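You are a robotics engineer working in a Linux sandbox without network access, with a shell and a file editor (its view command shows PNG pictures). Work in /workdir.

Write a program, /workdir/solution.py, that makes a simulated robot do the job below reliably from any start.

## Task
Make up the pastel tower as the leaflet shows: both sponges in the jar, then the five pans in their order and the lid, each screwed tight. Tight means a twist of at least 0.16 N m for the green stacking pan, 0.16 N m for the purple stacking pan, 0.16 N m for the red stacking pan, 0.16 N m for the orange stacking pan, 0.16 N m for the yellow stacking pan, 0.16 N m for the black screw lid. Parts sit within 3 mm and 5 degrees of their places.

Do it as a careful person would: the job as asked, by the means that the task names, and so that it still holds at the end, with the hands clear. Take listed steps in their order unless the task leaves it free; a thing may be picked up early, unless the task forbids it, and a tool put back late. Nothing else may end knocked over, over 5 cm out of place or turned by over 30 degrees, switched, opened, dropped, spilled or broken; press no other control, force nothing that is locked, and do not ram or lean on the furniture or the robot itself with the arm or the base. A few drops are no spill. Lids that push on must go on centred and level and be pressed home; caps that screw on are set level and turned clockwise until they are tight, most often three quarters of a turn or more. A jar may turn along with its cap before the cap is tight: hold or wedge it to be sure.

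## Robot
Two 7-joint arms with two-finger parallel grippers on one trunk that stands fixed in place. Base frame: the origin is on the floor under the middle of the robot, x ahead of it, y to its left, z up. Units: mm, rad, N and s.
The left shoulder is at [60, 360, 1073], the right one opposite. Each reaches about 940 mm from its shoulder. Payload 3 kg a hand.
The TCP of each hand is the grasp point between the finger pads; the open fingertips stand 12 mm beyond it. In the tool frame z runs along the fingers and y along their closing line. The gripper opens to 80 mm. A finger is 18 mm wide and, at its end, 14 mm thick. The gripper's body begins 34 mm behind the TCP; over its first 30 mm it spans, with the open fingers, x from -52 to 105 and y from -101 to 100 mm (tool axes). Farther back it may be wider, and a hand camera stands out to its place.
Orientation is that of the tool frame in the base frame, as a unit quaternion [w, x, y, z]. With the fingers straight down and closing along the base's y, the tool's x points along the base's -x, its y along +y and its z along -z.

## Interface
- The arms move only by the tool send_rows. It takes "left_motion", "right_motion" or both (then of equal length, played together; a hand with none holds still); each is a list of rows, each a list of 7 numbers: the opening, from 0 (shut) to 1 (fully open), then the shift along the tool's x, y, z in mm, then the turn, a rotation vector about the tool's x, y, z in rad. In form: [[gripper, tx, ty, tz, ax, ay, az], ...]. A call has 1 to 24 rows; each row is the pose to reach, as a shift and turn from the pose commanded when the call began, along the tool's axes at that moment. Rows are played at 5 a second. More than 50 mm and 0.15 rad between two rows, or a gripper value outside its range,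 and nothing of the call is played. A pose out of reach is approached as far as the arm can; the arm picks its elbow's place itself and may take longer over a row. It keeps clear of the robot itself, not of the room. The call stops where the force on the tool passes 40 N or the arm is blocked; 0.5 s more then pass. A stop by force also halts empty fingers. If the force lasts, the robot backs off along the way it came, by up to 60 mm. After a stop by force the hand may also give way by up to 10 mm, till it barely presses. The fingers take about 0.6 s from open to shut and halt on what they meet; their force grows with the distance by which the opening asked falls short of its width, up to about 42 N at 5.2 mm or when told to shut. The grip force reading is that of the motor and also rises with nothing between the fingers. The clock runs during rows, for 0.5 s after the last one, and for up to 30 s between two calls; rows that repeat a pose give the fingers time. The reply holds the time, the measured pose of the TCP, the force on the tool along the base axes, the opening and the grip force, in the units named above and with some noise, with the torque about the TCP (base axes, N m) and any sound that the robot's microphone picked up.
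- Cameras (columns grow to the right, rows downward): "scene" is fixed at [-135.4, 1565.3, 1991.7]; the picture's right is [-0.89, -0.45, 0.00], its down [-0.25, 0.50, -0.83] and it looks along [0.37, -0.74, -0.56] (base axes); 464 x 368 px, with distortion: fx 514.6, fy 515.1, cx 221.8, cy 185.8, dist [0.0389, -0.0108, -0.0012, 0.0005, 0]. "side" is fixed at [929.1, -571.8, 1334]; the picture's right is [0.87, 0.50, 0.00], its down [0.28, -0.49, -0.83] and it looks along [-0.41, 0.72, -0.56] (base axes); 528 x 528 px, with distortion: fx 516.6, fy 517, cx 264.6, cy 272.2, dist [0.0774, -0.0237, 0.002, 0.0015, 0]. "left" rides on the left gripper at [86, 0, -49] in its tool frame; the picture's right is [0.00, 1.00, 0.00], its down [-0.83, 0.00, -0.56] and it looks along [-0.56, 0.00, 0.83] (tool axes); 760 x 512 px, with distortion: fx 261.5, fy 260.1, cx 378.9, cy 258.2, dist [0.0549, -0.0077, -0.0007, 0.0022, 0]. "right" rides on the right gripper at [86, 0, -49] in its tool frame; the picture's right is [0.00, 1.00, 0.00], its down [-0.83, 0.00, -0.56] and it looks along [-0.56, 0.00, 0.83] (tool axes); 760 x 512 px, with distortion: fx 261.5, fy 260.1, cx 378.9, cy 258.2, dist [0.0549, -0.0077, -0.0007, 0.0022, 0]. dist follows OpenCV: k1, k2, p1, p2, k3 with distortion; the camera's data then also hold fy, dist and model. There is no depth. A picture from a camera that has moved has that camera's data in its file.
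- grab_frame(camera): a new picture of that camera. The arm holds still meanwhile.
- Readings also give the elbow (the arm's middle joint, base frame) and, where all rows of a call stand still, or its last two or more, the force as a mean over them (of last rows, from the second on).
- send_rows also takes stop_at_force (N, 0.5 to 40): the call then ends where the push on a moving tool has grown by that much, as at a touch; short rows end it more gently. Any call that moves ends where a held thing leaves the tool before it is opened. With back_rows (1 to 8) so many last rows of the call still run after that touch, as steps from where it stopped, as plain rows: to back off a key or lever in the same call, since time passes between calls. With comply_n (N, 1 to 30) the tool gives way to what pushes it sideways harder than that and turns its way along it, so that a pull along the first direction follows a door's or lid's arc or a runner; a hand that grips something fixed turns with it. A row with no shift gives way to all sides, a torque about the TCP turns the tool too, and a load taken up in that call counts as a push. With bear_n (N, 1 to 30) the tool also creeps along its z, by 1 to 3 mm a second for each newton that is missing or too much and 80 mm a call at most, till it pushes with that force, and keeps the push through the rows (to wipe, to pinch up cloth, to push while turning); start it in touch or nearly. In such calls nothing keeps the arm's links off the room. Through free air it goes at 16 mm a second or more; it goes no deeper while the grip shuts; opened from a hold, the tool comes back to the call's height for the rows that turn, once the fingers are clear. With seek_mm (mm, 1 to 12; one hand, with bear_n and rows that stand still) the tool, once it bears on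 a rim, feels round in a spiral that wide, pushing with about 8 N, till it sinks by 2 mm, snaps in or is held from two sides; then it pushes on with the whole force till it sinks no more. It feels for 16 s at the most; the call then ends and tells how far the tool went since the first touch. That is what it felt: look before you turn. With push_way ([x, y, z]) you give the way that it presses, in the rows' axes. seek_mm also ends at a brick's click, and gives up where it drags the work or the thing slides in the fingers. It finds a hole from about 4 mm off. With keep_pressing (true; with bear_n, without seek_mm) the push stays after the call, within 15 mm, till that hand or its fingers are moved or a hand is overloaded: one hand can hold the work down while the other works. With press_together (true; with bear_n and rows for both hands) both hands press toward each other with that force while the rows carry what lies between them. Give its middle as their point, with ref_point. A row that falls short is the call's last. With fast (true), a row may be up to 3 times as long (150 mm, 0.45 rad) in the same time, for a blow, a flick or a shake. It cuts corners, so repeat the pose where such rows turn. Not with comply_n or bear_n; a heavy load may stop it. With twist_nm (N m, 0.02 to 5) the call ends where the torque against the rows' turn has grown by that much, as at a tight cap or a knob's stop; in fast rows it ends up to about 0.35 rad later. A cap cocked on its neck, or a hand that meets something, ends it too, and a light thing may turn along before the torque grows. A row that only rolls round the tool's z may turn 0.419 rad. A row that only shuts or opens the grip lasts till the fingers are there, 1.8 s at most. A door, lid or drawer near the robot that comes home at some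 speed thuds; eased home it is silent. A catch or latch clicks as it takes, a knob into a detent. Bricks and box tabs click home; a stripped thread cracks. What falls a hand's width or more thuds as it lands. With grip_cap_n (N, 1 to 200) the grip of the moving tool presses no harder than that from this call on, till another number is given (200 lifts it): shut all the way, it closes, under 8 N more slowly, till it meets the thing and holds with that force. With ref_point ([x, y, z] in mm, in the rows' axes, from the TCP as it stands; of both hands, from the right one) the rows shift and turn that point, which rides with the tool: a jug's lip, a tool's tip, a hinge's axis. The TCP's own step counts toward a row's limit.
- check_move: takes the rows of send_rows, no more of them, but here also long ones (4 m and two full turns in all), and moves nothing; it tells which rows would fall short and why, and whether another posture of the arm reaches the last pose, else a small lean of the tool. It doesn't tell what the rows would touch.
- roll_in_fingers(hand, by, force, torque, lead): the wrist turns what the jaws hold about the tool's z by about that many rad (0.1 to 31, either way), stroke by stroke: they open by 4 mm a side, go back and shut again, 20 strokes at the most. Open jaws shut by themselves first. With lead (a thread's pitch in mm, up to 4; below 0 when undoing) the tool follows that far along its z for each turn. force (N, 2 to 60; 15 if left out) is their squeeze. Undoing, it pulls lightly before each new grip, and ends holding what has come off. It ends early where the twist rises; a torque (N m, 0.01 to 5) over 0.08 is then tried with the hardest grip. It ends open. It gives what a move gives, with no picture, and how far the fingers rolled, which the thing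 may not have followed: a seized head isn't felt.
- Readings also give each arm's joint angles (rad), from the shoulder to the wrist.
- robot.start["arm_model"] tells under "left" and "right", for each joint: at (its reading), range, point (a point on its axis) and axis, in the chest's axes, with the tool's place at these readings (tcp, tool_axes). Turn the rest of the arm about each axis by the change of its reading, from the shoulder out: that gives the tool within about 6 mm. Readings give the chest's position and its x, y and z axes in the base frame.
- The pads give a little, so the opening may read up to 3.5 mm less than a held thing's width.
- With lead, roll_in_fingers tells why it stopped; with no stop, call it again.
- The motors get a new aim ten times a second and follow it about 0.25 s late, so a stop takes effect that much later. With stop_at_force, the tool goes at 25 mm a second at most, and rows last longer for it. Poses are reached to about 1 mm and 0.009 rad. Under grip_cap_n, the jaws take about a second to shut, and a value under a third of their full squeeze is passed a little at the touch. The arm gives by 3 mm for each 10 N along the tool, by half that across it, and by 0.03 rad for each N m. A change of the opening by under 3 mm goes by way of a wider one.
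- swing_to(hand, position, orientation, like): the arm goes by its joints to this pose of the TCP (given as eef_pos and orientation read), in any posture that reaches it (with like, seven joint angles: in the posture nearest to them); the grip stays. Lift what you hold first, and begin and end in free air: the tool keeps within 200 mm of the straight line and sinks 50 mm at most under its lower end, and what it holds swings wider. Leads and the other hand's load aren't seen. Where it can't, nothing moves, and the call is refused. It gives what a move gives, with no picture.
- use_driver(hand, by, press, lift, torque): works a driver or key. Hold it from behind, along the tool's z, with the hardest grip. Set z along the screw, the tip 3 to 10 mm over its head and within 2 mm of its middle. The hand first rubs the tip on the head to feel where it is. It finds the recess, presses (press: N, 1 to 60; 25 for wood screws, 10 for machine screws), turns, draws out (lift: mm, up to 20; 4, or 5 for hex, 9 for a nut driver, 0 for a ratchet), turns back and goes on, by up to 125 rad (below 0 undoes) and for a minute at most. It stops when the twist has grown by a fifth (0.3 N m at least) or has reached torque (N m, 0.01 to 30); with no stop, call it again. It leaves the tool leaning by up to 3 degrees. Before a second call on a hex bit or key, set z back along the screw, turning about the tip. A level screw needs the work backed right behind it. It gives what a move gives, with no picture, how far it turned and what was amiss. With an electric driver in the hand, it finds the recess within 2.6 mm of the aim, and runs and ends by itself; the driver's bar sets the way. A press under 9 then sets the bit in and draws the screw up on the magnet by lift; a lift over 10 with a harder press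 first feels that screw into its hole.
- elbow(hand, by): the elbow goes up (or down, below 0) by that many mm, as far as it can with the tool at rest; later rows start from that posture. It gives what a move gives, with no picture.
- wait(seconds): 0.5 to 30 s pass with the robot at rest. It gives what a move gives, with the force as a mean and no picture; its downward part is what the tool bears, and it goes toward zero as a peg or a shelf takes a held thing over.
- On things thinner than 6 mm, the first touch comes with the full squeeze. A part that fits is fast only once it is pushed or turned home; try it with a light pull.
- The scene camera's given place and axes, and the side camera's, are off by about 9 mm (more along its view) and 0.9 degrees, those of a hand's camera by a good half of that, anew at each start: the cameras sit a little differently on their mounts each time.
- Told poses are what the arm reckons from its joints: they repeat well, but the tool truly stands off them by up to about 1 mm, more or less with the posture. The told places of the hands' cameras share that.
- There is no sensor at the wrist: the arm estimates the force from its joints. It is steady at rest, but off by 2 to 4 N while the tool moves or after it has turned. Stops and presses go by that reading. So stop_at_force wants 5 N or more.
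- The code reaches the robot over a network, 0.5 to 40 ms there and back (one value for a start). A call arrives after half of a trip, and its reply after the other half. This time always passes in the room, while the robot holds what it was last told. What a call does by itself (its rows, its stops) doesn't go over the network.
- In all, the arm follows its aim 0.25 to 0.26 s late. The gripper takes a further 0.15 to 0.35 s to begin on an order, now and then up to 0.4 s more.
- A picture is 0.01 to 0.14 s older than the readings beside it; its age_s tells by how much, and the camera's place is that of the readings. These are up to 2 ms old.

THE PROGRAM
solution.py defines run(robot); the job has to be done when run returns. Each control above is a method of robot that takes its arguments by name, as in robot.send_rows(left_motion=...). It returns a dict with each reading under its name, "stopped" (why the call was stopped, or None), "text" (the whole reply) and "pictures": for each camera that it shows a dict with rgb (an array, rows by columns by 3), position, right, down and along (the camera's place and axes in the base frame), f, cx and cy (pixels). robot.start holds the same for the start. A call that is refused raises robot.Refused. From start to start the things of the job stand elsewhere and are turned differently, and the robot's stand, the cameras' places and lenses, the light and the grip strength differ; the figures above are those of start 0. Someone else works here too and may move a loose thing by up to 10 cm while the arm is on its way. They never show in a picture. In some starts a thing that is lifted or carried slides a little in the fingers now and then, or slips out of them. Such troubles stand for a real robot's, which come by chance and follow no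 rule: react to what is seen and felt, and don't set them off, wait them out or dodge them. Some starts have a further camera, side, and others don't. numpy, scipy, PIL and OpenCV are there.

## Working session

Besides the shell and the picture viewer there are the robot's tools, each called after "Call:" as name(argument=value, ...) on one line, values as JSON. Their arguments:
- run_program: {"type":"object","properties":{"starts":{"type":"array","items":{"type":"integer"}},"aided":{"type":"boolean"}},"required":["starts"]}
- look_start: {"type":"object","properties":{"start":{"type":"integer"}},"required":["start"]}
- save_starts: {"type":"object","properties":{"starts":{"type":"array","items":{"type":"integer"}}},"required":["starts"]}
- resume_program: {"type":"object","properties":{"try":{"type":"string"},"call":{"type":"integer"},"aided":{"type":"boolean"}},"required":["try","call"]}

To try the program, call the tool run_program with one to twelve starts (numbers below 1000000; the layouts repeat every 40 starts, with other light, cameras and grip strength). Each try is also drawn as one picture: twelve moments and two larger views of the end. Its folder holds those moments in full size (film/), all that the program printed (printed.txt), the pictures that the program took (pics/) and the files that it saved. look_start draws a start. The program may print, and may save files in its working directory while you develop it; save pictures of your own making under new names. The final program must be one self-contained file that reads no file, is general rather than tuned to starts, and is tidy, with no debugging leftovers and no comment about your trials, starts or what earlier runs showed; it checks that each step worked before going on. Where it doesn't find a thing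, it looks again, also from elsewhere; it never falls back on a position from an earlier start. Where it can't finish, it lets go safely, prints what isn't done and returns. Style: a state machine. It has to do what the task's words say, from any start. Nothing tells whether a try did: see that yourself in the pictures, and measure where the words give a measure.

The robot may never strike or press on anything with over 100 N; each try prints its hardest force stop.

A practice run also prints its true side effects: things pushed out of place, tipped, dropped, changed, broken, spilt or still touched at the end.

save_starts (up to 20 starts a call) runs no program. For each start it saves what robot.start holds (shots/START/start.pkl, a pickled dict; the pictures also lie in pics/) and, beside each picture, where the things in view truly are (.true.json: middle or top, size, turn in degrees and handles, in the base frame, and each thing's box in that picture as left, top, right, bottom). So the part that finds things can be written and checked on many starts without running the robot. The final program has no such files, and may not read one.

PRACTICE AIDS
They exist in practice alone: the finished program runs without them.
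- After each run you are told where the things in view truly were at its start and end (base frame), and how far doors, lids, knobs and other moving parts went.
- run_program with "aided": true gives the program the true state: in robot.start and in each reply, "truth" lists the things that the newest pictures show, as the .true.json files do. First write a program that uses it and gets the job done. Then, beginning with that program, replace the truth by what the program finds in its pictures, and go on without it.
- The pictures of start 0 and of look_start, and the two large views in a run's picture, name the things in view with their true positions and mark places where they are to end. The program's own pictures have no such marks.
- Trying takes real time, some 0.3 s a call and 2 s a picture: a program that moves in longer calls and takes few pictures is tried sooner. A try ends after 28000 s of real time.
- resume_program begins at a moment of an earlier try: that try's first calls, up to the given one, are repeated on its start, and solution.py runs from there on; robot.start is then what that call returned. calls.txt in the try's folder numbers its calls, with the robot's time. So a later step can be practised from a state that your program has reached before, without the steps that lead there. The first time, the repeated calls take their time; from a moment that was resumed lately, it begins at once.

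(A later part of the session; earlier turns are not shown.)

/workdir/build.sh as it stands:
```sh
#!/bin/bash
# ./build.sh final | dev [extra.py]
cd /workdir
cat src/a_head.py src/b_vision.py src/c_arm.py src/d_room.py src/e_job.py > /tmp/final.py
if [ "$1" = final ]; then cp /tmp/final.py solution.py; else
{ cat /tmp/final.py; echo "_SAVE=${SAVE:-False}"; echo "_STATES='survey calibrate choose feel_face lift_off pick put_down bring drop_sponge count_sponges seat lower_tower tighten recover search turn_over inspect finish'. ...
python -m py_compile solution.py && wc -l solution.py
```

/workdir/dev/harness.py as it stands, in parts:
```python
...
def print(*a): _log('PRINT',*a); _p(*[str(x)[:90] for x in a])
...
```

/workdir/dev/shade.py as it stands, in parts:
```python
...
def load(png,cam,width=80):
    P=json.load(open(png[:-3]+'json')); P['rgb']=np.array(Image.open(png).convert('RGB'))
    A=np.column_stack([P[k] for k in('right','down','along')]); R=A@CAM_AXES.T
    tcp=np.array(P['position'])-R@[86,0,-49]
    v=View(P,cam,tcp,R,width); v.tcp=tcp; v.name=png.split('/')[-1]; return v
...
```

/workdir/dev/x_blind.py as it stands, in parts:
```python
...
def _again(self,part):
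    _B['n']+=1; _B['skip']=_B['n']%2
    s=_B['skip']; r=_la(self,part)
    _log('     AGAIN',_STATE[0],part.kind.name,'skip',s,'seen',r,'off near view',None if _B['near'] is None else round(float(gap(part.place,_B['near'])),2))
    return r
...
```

```bash
cd /workdir && for s in 6016 6024 6031 6037; do echo "--- $s"; grep AGAIN runs/036_start$s/log.txt | sed 's/ *AGAIN //; s/off near view/d/' | tr '\n' ';'; echo; done; grep -n -B22 -A3 "met something" runs/036_start6016/log.txt | cut -c1-210 | head -60; grep -n -B12 "SETBACK the sponge is not" runs/036_start6016/log.txt | cut -c1-210; grep -n -B12 "SETBACK the lid is not" runs/036_start6024/log.txt | cut -c1-210
```

```text
--- 6016
pick jar skip 1 seen True d 0.16;pick sponge skip 0 seen True d 0.28;pick sponge skip 1 seen True d 0.49;bring jar skip 0 seen True d 0.2;pick sponge skip 1 seen False d 0.83;pick sponge skip 0 seen True d 0.32;pick sponge skip 1 seen True d 0.09;bring jar skip 0 seen True d 0.27;pick green pan skip 1 seen True d 0.17;bring jar skip 0 seen True d 0.37;pick purple pan skip 1 seen True d 0.23;bring green pan skip 0 seen True d 0.14;tighten purple pan skip 1 seen True d 0.47;pick red pan skip 0 seen True d 0.3;bring purple pan skip 1 seen True d 0.07;tighten red pan skip 0 seen True d 0.13;pick orange pan skip 1 seen True d 0.35;bring red pan skip 0 seen True d 0.46;pick yellow pan skip 1 seen True d 0.41;bring orange pan skip 0 seen True d 0.43;tighten yellow pan skip 1 seen True d 0.85;pick lid skip 0 seen True d 0.09;bring yellow pan skip 1 seen True d 0.57;tighten lid skip 0 seen True d 0.47;
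--- 6024
pick sponge skip 1 seen True d 0.27;bring jar skip 0 seen True d 0.1;count_sponges jar skip 1 seen True d 0.77;pick sponge skip 0 seen True d 0.24;bring jar skip 1 seen True d 0.36;count_sponges jar skip 0 seen True d 0.17;pick green pan skip 1 seen True d 0.91;bring jar skip 0 seen True d 0.31;pick green pan skip 1 seen True d 0.71;bring jar skip 0 seen True d 0.75;tighten green pan skip 1 seen True d 0.2;pick purple pan skip 0 seen True d 0.42;bring green pan skip 1 seen True d 0.6;tighten purple pan skip 0 seen True d 0.42;pick red pan skip 1 seen True d 0.36;bring purple pan skip 0 seen True d 0.24;pick orange pan skip 1 seen True d 0.65;bring red pan skip 0 seen True d 0.64;tighten orange pan skip 1 seen True d 0.49;pick yellow pan skip 0 seen True d 0.21;bring orange pan skip 1 seen True d 0.36;pick yellow pan skip 0 seen True d 0.36;bring orange pan skip 1 seen True d 0.36;tighten yellow pan skip 0 seen True d 0.22;pick lid skip 1 seen False d 1.75;pick lid skip 0 seen True d 0.3;bring yellow pan skip 1 seen True d 0.61;pick lid skip 0 seen True d 0.15;bring yellow pan skip 1 seen True d 0.12;tighten lid skip 0 seen True d 0.44;
--- 6031
pick jar skip 1 seen True d 0.47;pick sponge skip 0 seen True d 0.21;bring jar skip 1 seen True d 0.25;pick sponge skip 0 seen True d 0.29;bring jar skip 1 seen True d 0.3;pick green pan skip 0 seen True d 0.29;bring jar skip 1 seen True d 0.24;pick purple pan skip 0 seen True d 0.55;bring green pan skip 1 seen True d 0.55;tighten purple pan skip 0 seen True d 0.18;pick red pan skip 1 seen True d 0.37;bring purple pan skip 0 seen True d 0.44;pick red pan skip 1 seen True d 0.39;bring purple pan skip 0 seen True d 0.44;pick red pan skip 1 seen True d 0.69;pick red pan skip 0 seen True d 0.15;pick red pan skip 1 seen True d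 0.4;bring purple pan skip 0 seen True d 0.44;tighten red pan skip 1 seen True d 0.63;pick orange pan skip 0 seen True d 0.34;bring red pan skip 1 seen True d 0.2;pick yellow pan skip 0 seen True d 0.21;pick yellow pan skip 1 seen True d 0.06;bring orange pan skip 0 seen True d 0.02;pick yellow pan skip 1 seen True d 0.08;pick yellow pan skip 0 seen True d 0.24;bring orange pan skip 1 seen True d 0.38;tighten yellow pan skip 0 seen True d 0.3;pick lid skip 1 seen True d 0.24;bring yellow pan skip 0 seen True d 0.1;tighten lid skip 1 seen True d 0.6;
--- 6037
pick jar skip 1 seen True d 0.17;pick sponge skip 0 seen True d 0.46;bring jar skip 1 seen True d 0.55;pick sponge skip 0 seen True d 0.3;bring jar skip 1 seen True d 0.29;pick green pan skip 0 seen True d 0.42;bring jar skip 1 seen True d 0.64;pick purple pan skip 0 seen True d 0.22;bring green pan skip 1 seen True d 0.85;tighten purple pan skip 0 seen True d 0.24;pick red pan skip 1 seen True d 0.62;bring purple pan skip 0 seen True d 0.36;tighten red pan skip 1 seen True d 0.36;pick orange pan skip 0 seen True d 0.33;bring red pan skip 1 seen True d 0.67;pick yellow pan skip 0 seen True d 0.47;bring orange pan skip 1 seen True d 1.01;tighten yellow pan skip 0 seen True d 0.33;pick lid skip 1 seen True d 0.64;bring yellow pan skip 0 seen True d 0.25;tighten lid skip 1 seen True d 0.62;
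60-  51 r t100.8 n3 [ 484.  -122.6  794.2] y1 F[1.8 0.3 1.5] Tz-0.05 w69.6 g0.0 q[0.5 0.4 0.  0.5]  
61-  52 r t103.5 n11 [ 483.  -123.2  761.9] y1 F[-0.5  1.9  0.7] Tz0.24 w69.6 g0.1 q[0.5 0.5 0.  0.5]  
62-  53 r t105.5 n2 [ 482.9 -123.1  761.9] y1 F[-1.   0.8  0.8] Tz0.14 w54.4 g34.8 q[0.5 0.5 0.  0.5]  
63-== put_down done=0 rt=146 
64-  54 r t109.5 n17 [519.4 100.2 785.3] y1 F[-2.   1.2  0.2] Tz0.13 w54.4 g35.0 q[0.8 0.7 0.  0.8]  
65-  55 look jar [520.0, 100.0, 780.0] y-114 t1
66-  56 r t114.0 n18 [520.5 101.1 762.1] y1 F[ 0.3 -1.7 -0.4] Tz0.1 w54.4 g34.8 q[0.8 0.8 0.  0.8] stopped in row 18 (right hand): touch 
67-  57 r t115.2 n2 [519.8  99.7 762.1] y1 F[ 0.5 -1.8 -1.9] Tz0.01 w66.4 g0.1 q[0.8 0.8 0.  0.8]  
68-  58 r t116.1 n2 [519.7 100.2 807. ] y1 F[-1.4  0.5 -2.2] Tz-0.08 w66.4 g0.0 q[0.8 0.7 0.  0.8]  
69-== choose done=0 rt=161 
70-== pick done=0 rt=161 right sponge [469.  -14.4] yaw3 tilt0.0 room19.1
71-  59 r t117.2 n1 [519.8  99.6 833.8] y1 F[-0.3 -0.3 -1.3] Tz0.0 w66.4 g0.1 q[0.8 0.6 0.  0.8]  
72-  60 r t119.1 n7 [468.5 -13.7 807.9] y3 F[ 1. -2. -2.] Tz0.03 w80.0 g0.0 q[0.7 0.4 0.  0.7]  
73-  61 look spo [468.0, -15.0, 747.0] y-169 t0
74-     fit sponge 468.56 -14.85 754.0 swell 0.04 sup 0.95
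75-  62 r t120.4 n3 [468.7 -13.6 842.9] y3 F[-0.3 -0.9 -1.7] Tz-0.07 w80.0 g0.1 q[0.7 0.3 0.  0.7]  
76-  63 look spo [468.0, -15.0, 747.0] y-169 t0
77-     fit sponge 468.81 -14.96 754.0 swell 0.29 sup 0.98
78-  64 r t122.2 n6 [468.7 -13.7 807.7] y3 F[-0.2 -1.  -1.3] Tz-0.05 w80.0 g0.0 q[0.7 0.4 0.  0.7]  
79-     AGAIN pick sponge skip 0 seen True off near view 0.28
80-  65 r t123.6 n4 [468.9 -15.1 774.6] y3 F[ 1.  -1.  -1.8] Tz0.1 w52.0 g0.0 q[0.7 0.5 0.  0.7]  
81-  66 r t125.3 n6 [471.3 -13.9 764. ] y3 F[1.4 1.2 8.9] Tz-0.02 w52.0 g0.1 q[0.7 0.5 0.  0.7] stopped in row 6 (right hand): touch 
82:!! SETBACK the fingers met something beside the sponge
83:PRINT Setback in pick: the fingers met something beside the sponge
84-== recover done=0 rt=171 
85-  67 r t127.7 n9 [471.1 -14.  774.7] y3 F[ 0.4  1.3 -0.5] Tz-0.18 w52.0 g0.0 q[0.7 0.5 0.  0.7]  
86-== search done=0 rt=172 
170-  132 r t234.2 n2 [520.5  99.9 795.3] y-0 F[ 0.3  2.5 -1.2] Tz-0.04 w0.0 g27.2 q[0.8 0.7 0.  0.8]  
171-  133 r t235.1 n2 [520.1  99.6 825.5] y-0 F[ 0.5  2.6 -2.1] Tz-0.08 w0.0 g27.0 q[0.8 0.6 0.  0.8]  
172-== choose done=1 rt=280 
173-== pick done=1 rt=280 right sponge [ 576.4 -303.6] yaw89 tilt0.62 room13.0
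174-  134 r t236.0 n1 [520.2  99.8 850.2] y-0 F[ 0.   1.4 -1.4] Tz0.02 w0.0 g27.2 q[0.8 0.6 0.  0.8]  
175-  135 r t239.9 n17 [ 575.9 -303.5  807.3] y89 F[-1.1  0.5 -4.1] Tz-0.18 w79.6 g0.0 q[ 0.3  0.5 -0.1 -0.7]  
176-  136 look spo [576.0, -304.0, 747.0] y-91 t0
177-     fit sponge 576.24 -304.43 754.0 swell 0.50 sup 1.00
178-  137 r t241.1 n3 [ 575.7 -303.4  842.7] y89 F[-1.4  1.4 -5.1] Tz-0.14 w79.6 g0.1 q[ 0.3  0.4 -0.1 -0.7]  
179-  138 look spo [576.0, -304.0, 747.0] y-91 t0
180-  139 r t242.9 n6 [ 576.1 -303.9  806.9] y89 F[-3.1  1.3 -5.5] Tz0.07 w79.6 g0.1 q[ 0.3  0.5 -0.1 -0.7]  
181-     AGAIN pick sponge skip 1 seen False off near view 0.83
182:!! SETBACK the sponge is not where it was
590-== choose done=7 rt=929 
591-== pick done=7 rt=929 right lid [ 733.6 -222.6] yaw52 tilt0.0 room-15.5
592-  440 l t714.0 n1 [517.1 -58.4 930.4] y125 F[-3.  -3.8 -2.1] Tz-0.08 w31.7 g0.0 q[-0.2  0.6  1.  -2.9]  
593-  441 l t718.3 n0 [ 400.2  450.3 1030.4] y-0 F[-1.9 -1.5 -2.7] Tz-0.11 w31.7 g0.1 q[-0.3 -0.6 -0.  -0.3]  
594-  442 r t721.0 n0 [ 733.1 -222.6  929.8] y52 F[-1.6  0.6  0.2] Tz0.17 w65.7 g0.0 q[ 0.2  0.6  0.  -0.7]  
595-  443 r t722.5 n5 [ 733.8 -221.9  803.3] y52 F[-1.1 -0.1 -0.1] Tz0.23 w79.9 g0.0 q[ 0.2  0.8  0.  -0.7]  
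596-  444 look lid [732.0, -221.0, 746.0] y-50 t0
597-     fit lid 732.13 -221.59 753.0 swell 0.21 sup 0.92
598-  445 r t723.8 n3 [ 733.6 -222.4  838.2] y52 F[-1.7  0.1 -0. ] Tz0.2 w79.9 g0.1 q[ 0.2  0.7  0.  -0.7]  
599-  446 look lid [732.0, -221.0, 746.0] y-50 t0
600-  447 r t725.5 n6 [ 733.5 -222.1  802.7] y52 F[-2.1  0.   0.8] Tz0.22 w79.9 g0.0 q[ 0.2  0.8  0.  -0.7]  
601-     AGAIN pick lid skip 1 seen False off near view 1.75
602:!! SETBACK the lid is not where it was
```

```bash
cd /workdir && sed -n 86,125p runs/036_start6016/log.txt | cut -c1-170; ls runs/036_start6016/pics | grep png | sed -n 15,40p | tr '\n' ' '; echo; ls runs/036_start6024/pics | grep png | tail -32 | tr '\n' ' '; grep -h "== pick" runs/02[567]_*/log.txt runs/036*/log.txt | awk '{print $NF}' | sed 's/room//' | sort -n | head -20 | tr '\n' ' '
```

```text
== search done=0 rt=172 
  68 r t129.0 n4 [472.  -14.1 929.1] y3 F[-0.3 -1.2 -0.5] Tz-0.12 w52.0 g0.1 q[0.7 0.2 0.  0.7]  
  69 r t130.9 n0 [ 519.7 -240.7 1090.1] y0 F[0.5 1.8 0. ] Tz-0.13 w52.0 g0.2 q[ 0.4 -0.  -0.1  0.2]  
  70 r t132.8 n4 [ 520.2 -238.6 1090.2] y0 F[0.2 2.  0.5] Tz-0.04 w0.0 g26.9 q[ 0.4 -0.  -0.1  0.2]  
  71 look 
  72 r t134.7 n7 [ 640.  -201.7 1088.9] y-29 F[1. 3. 1.] Tz0.2 w79.6 g0.1 q[ 0.2  0.4 -0.1  0.6]  
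  73 look 
  74 r t137.5 n11 [ 539.8  -19.6 1060.5] y29 F[-0.3 -1.  -1.2] Tz-0.14 w79.6 g0.1 q[0.5 0.3 0.1 0.1]  
  75 look 
  76 r t140.1 n10 [ 500.  -329.8 1039.8] y11 F[-0.1  0.9 -2. ] Tz-0.07 w79.6 g0.0 q[ 0.2 -0.1 -0.1 -0.1]  
  77 look 
  78 r t141.6 n0 [ 399.9 -449.9 1030.1] y-0 F[-0.9  2.  -0.3] Tz-0.08 w79.6 g0.1 q[-0.2 -0.6 -0.  -0.3]  
  79 l t143.6 n0 [ 519.9  239.5 1090.2] y0 F[-1.1  1.5 -1.4] Tz0.09 w80.0 g0.0 q[ 0.2 -0.   0.   0.2]  
  80 l t145.0 n4 [ 520.2  240.4 1089.8] y-0 F[-0.4 -0.2 -0.5] Tz0.05 w0.0 g25.5 q[ 0.2 -0.   0.   0.2]  
  81 look 
  82 l t146.9 n7 [ 640.   199.9 1089.7] y29 F[-0.9  0.2 -0.1] Tz0.12 w79.6 g0.0 q[ 0.2  0.4 -0.1  0.6]  
  83 look 
  84 l t149.7 n11 [ 540.3   19.8 1060.7] y-29 F[-0.7 -0.  -1.4] Tz-0.06 w79.6 g0.0 q[0.5 0.3 0.1 0.1]  
  85 look 
  86 l t152.3 n10 [ 499.8  330.4 1040.2] y-12 F[-0.7  0.6 -1. ] Tz0.01 w79.6 g0.0 q[ 0.2 -0.1 -0.1 -0.1]  
  87 look 
== calibrate done=0 rt=211 
== choose done=0 rt=211 
== feel_face done=0 rt=211 
  88 l t165.8 n0 [ 399.7  450.1 1030. ] y0 F[ 1.2 -0.4 -0.1] Tz-0.03 w79.6 g0.0 q[-0.3 -0.6 -0.  -0.3]  
  89 r t168.0 n0 [447.9 -65.9 929.8] y-0 F[-0.9  0.4 -1.3] Tz-0.12 w79.6 g0.0 q[0.6 0.  0.1 0.7]  
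  90 r t169.5 n5 [448.1 -65.5 811.6] y-0 F[-0.6  0.9  0.4] Tz-0.03 w0.0 g27.2 q[ 0.7  0.3 -0.   0.6]  
  91 r t170.8 n4 [447.6 -66.2 781.3] y-0 F[0.1 0.5 0.7] Tz0.04 w0.0 g27.3 q[ 0.7  0.4 -0.   0.6]  
  92 r t171.9 n3 [448.1 -64.9 782.2] y-0 F[-1.  -0.2  1.2] Tz-0.06 w0.0 g27.2 q[ 0.7  0.4 -0.   0.7]  
  93 r t173.1 n3 [447.7 -66.4 782.3] y-0 F[-0.5  1.6  1.2] Tz0.01 w0.0 g27.4 q[ 0.7  0.4 -0.   0.6]  
  94 r t176.3 n20 [447.4 -65.9 766.4] y-0 F[-0.5 -0.4  0.4] Tz-0.07 w0.0 g27.3 q[ 0.7  0.5 -0.   0.6] stopped in row 13 (right hand): touch 
  95 r t177.2 n2 [447.3 -66.2 811.1] y0 F[ 0.4 -1.3 -1.5] Tz-0.14 w0.0 g27.7 q[ 0.7  0.3 -0.   0.6]  
== choose done=0 rt=226 
== feel_face done=0 rt=226 
  96 r t178.1 n1 [448.1 -66.3 850.6] y0 F[ 1.7 -0.4 -1.3] Tz-0.2 w0.0 g27.0 q[ 0.7  0.2 -0.   0.6]  
  97 r t182.0 n17 [ 575.7 -304.1  816.1] y89 F[ 0.1  0.3 -5.3] Tz-0.17 w0.0 g27.1 q[ 0.4  0.5 -0.1 -0.7]  
  98 r t183.3 n4 [ 576.6 -303.5  784.2] y89 F[-1.7 -0.9 -5.3] Tz-0.02 w0.0 g26.9 q[ 0.4  0.5 -0.1 -0.7]  
  99 r t186.2 n20 [ 576.3 -303.4  769.1] y89 F[ 1.6 -0.4  1.5] Tz-0.01 w0.0 g27.2 q[ 0.4  0.6 -0.1 -0.6] stopped in row 12 (right hand): touch 
  100 r t187.1 n2 [ 575.8 -303.8  813.9] y89 F[1.8 1.1 0.5] Tz-0.27 w0.0 g27.2 q[ 0.4  0.5 -0.1 -0.7]  
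== choose done=0 rt=233 
035_right.png 042_left.png 046_left.png 048_left.png 055_right.png 057_right.png 060_right.png 070_right.png 077_right.png 080_right.png 089_right.png 092_right.png 094_right.png 096_right.png 101_left.png 103_left.png 105_left.png 108_left.png 127_right.png 129_right.png 132_right.png 140_right.png 142_right.png 144_right.png 154_right.png 164_right.png 
444_left.png 446_left.png 448_left.png 465_left.png 483_left.png 485_left.png 491_right.png 493_right.png 500_right.png 502_right.png 504_right.png 506_right.png 510_left.png 512_left.png 514_left.png 516_left.png 527_right.png 529_right.png 536_right.png 539_right.png 541_right.png 543_right.png 546_right.png 555_left.png 557_left.png 564_left.png 566_left.png 568_left.png 570_left.png 587_left.png 589_left.png 610_left.png -15.5 -15.1 -14.2 3.7 4.6 4.7 8.1 9.8 11.2 12.7 13.0 13.8 13.9 14.0 14.1 14.1 14.1 14.2 14.2 14.2 
```

```bash
cd /workdir && grep -H "== pick.*room-" runs/02[567]_*/log.txt runs/036*/log.txt | cut -c1-140; python3 - <<'EOF'
from PIL import Image
a=[Image.open(f'/workdir/runs/{p}').convert('RGB') for p in('036_start6016/pics/080_right.png','036_start6016/pics/089_right.png','036_start6024/pics/491_right.png','036_start6024/pics/500_right.png')]
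W,H=a[0].size; m=Image.new('RGB',(2*W,2*H))
for i,x in enumerate(a): m.paste(x,((i%2)*W,(i//2)*H))
m.save('/tmp/m.png')
EOF
```

```text
runs/027_start2024/log.txt:== pick done=7 rt=769 right lid [ 733.1 -221.5] yaw35 tilt0.0 room-14.2
runs/036_start6024/log.txt:== pick done=7 rt=929 right lid [ 733.6 -222.6] yaw52 tilt0.0 room-15.5
runs/036_start6024/log.txt:== pick done=7 rt=1004 right lid [ 731.6 -221.8] yaw35 tilt0.0 room-15.1
```

View /tmp/m.png

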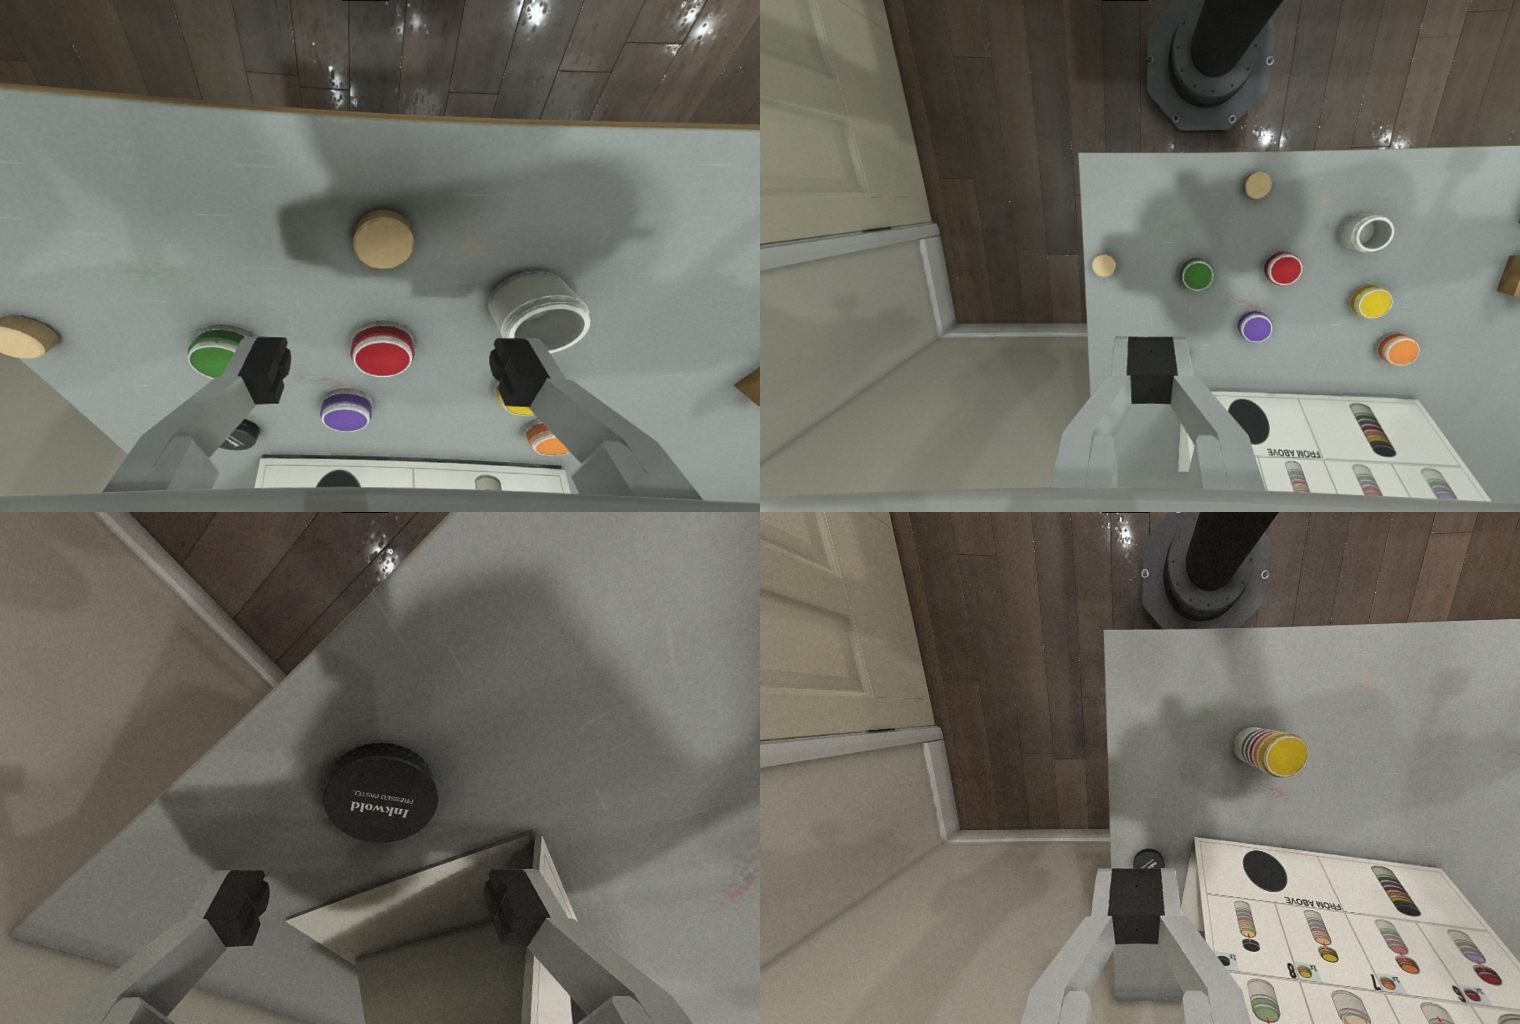

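```bash
cd /workdir && grep -A22 "== pick done=7 rt=1004" runs/036_start6024/log.txt | cut -c1-200; grep -A12 "== pick done=7" runs/027_start2024/log.txt | cut -c1-200; python3 - <<'EOF'
import pickle,glob
last=None
for f in sorted(glob.glob('/workdir/runs/027_start2024/*.pkl')):
    d=pickle.load(open(f,'rb'))
    for t in d['truth'] or []:
        if t['name']=='leaflet':
            k=(t['centre'],t['yaw'],t['tilt'])
            if k!=last: print(f[-20:],{a:b for a,b in t.items() if a!='box'})
            last=k; lf=f
print('last seen',lf)
EOF
```

```text
== pick done=7 rt=1004 right lid [ 731.6 -221.8] yaw35 tilt0.0 room-15.1
  477 r t772.9 n3 [ 731.6 -221.3  803.7] y35 F[-0.4 -0.5 -0.3] Tz0.05 w79.9 g0.0 q[ 0.2  0.8  0.  -0.4]  
  478 look lid [733.0, -221.0, 746.0] y-50 t0
     fit lid 732.49 -221.34 753.0 swell 0.27 sup 0.92
  479 r t774.2 n3 [ 731.6 -221.4  838.8] y35 F[-0.3  0.1 -0.5] Tz0.03 w79.9 g0.0 q[ 0.2  0.7  0.  -0.4]  
  480 look lid [733.0, -221.0, 746.0] y-50 t0
     fit lid 732.32 -221.59 753.0 swell 0.29 sup 0.89
  481 r t776.0 n6 [ 731.7 -221.5  803.9] y35 F[ 0.2  0.1 -0.2] Tz-0.06 w79.9 g0.1 q[ 0.2  0.8  0.  -0.4]  
     AGAIN pick lid skip 0 seen True off near view 0.3
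  482 r t777.3 n4 [ 732.6 -221.1  773.1] y35 F[-0.6 -0.1 -0.4] Tz-0.04 w69.6 g0.0 q[ 0.2  0.8  0.  -0.4]  
  483 r t778.5 n3 [ 732.  -222.2  773.3] y35 F[ 0.3  0.6 -1. ] Tz-0.05 w69.6 g0.0 q[ 0.2  0.8  0.  -0.4]  
  484 r t779.5 n3 [ 732.6 -221.   772.3] y35 F[-0.9 -0.6 -0.2] Tz-0.01 w69.6 g0.0 q[ 0.2  0.8  0.  -0.4]  
  485 r t781.5 n7 [ 732.5 -221.1  755.4] y35 F[0.8 1.5 0.5] Tz-0.07 w69.6 g0.0 q[ 0.2  0.9  0.  -0.4]  
  486 r t783.2 n2 [ 732.5 -221.1  755.5] y35 F[ 1.3  2.1 -0. ] Tz-0.03 w54.8 g40.0 q[ 0.2  0.9  0.  -0.4]  
  487 look lid [733.0, -221.0, 746.0] y-50 t0
     fit lid 732.69 -221.32 753.1 swell 0.19 sup 0.92
== bring done=7 rt=1020 
  488 r t789.0 n22 [517.7 -58.3 909.7] y111 F[ 1.1  1.5 -1.3] Tz-0.17 w54.5 g39.7 q[ 0.2  0.2  0.4 -1.2]  
  489 r t789.7 n1 [517.8 -58.3 909.8] y111 F[ 0.7  1.5 -1.6] Tz-0.22 w54.5 g39.4 q[ 0.2  0.2  0.4 -1.2]  
  490 look jar [517.0, -58.0, 757.0] y-18 t0 | spo [517.0, -58.0, 751.0] y-154 t0 | spo [516.0, -58.0, 765.0] y-163 t0 | gre [517.0, -58.0, 778.0] y-165 t0 | pur [517.0, -58.0, 792.0] y-59 t0 | red [5
     fit lid 517.63 -58.28 907.4 swell 0.18 sup 0.81
     fit yellow pan 517.15 -58.35 844.0 swell 0.28 sup 0.91
  491 r t791.0 n3 [517.8 -58.6 944.5] y111 F[ 0.6  0.8 -0.8] Tz-0.11 w54.5 g39.3 q[ 0.2  0.2  0.4 -1.3]  
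== pick done=7 rt=769 right lid [ 733.1 -221.5] yaw35 tilt0.0 room-14.2
  332 l t587.4 n1 [580.4 104.  930. ] y142 F[-7.8 -0.8 -3.6] Tz-0.03 w31.6 g0.1 q[-0.4  0.4  0.9 -3.1]  
  333 l t591.9 n0 [ 399.8  449.6 1030.3] y-0 F[-1.4  1.9 -1.5] Tz-0.13 w31.6 g0.2 q[-0.3 -0.6 -0.  -0.3]  
  334 r t594.6 n0 [ 733.2 -220.7  929.7] y34 F[-0.6 -0.6 -0.7] Tz-0.03 w66.6 g0.0 q[ 0.2  0.6  0.  -0.4]  
  335 r t596.2 n5 [ 733.8 -222.2  803.2] y34 F[-0.5 -0.5 -0.1] Tz-0.03 w79.6 g0.1 q[ 0.2  0.8  0.  -0.4]  
  336 look lid [732.0, -221.0, 746.0] y-50 t0
     fit lid 731.59 -221.30 753.0 swell 0.16 sup 0.92
  337 r t597.6 n4 [ 731.4 -221.3  773. ] y35 F[-0.4 -0.4 -0.4] Tz-0.15 w69.7 g0.1 q[ 0.2  0.8  0.  -0.4]  
  338 r t599.6 n7 [ 731.6 -221.6  754.9] y35 F[-0.   1.   0.8] Tz0.02 w69.7 g0.1 q[ 0.2  0.9  0.  -0.4]  
  339 r t601.4 n2 [ 731.6 -221.3  754.8] y35 F[-0.1  1.3  0.3] Tz0.05 w54.7 g29.2 q[ 0.2  0.9  0.  -0.4]  
  340 look lid [732.0, -221.0, 747.0] y-50 t0
     fit lid 731.85 -220.33 752.9 swell 0.50 sup 0.93
== bring done=7 rt=781 
2024/0004_survey.pkl {'name': 'leaflet', 'centre': [802.0, 54.0, 873.0], 'size': [420.0, 193.0, 265.0], 'yaw': -97.0, 'tilt': 0, 'foot_top_z': [740.0, 1005.0]}
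last seen /workdir/runs/027_start2024/0396_tighten.pkl
```

```bash
cd /workdir && ./build.sh final && diff solution_final_028.py solution.py; cp solution.py solution_final_037.py; md5sum solution.py; grep -n "truth\|open(\|pickle\|_log" solution.py; python3 -m pyflakes solution.py 2>&1 | head
```

```text
1432 solution.py
273c273
<         lightness, tinted = self.ring_shade(top, (6, 12, 15))
---
>         tinted = self.ring_shade(top, (6, 12, 15))[1]
276c276
<             return tinted in (None, SPONGE) and rim_tinted is None and rim > -0.4 and lightness > -1.1
---
>             return tinted in (None, SPONGE) and rim_tinted is None and rim > -0.6
1005a1006,1022
>     def look_again(self, part):
>         """Looks for a part that did not show under the hand, as in its shadow or under a gloss:
>         from higher up, and from both sides where there is room to turn. Tells if it was seen."""
>         arm = self.arm
>         position, yaw, tilt = arm.position, arm.yaw, arm.tilt
>         high = position + [0, 0, 35]
>         turned = () if tilt else np.clip([yaw + 1.2, yaw - 1.2], *arm.yaw_range(position))
>         sides = [side for side in turned
>                  if all(self.hand_room(high, way, tilt, arm.width) > 15 for way in np.linspace(yaw, side, 7))]
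>         for side in (yaw, *sides):
>             arm.move(high, side, hold=2)
>             seen = self.locate(arm.look(), part)
>             if seen:
>                 break
>         arm.follow([(high, yaw, tilt)] * 2 + [(position, yaw, tilt)], step=30.0, hold=2)
>         return seen
> 
1033c1050
<             if not self.locate(self.arm.look(), self.tower):
---
>             if not (self.locate(self.arm.look(), self.tower) or self.look_again(self.tower)):
1142c1159
<         if part.lie is Lie.UPRIGHT and not self.locate(view, part):
---
>         if part.lie is Lie.UPRIGHT and not (self.locate(view, part) or self.look_again(part)):
1224a1242
>         sits_true = self.sits_as_taken(view)
1228,1229c1246,1248
<             raise Setback("the tower is not where it was")
<         if self.grip_has_shifted() or not self.sits_as_taken(view):
---
>             if not self.look_again(tower):
>                 raise Setback("the tower is not where it was")
>         if self.grip_has_shifted() or not sits_true:
2eeed69ae1a5afd048c5b1f84099eca3  solution.py
python3.13: No module named pyflakes
```

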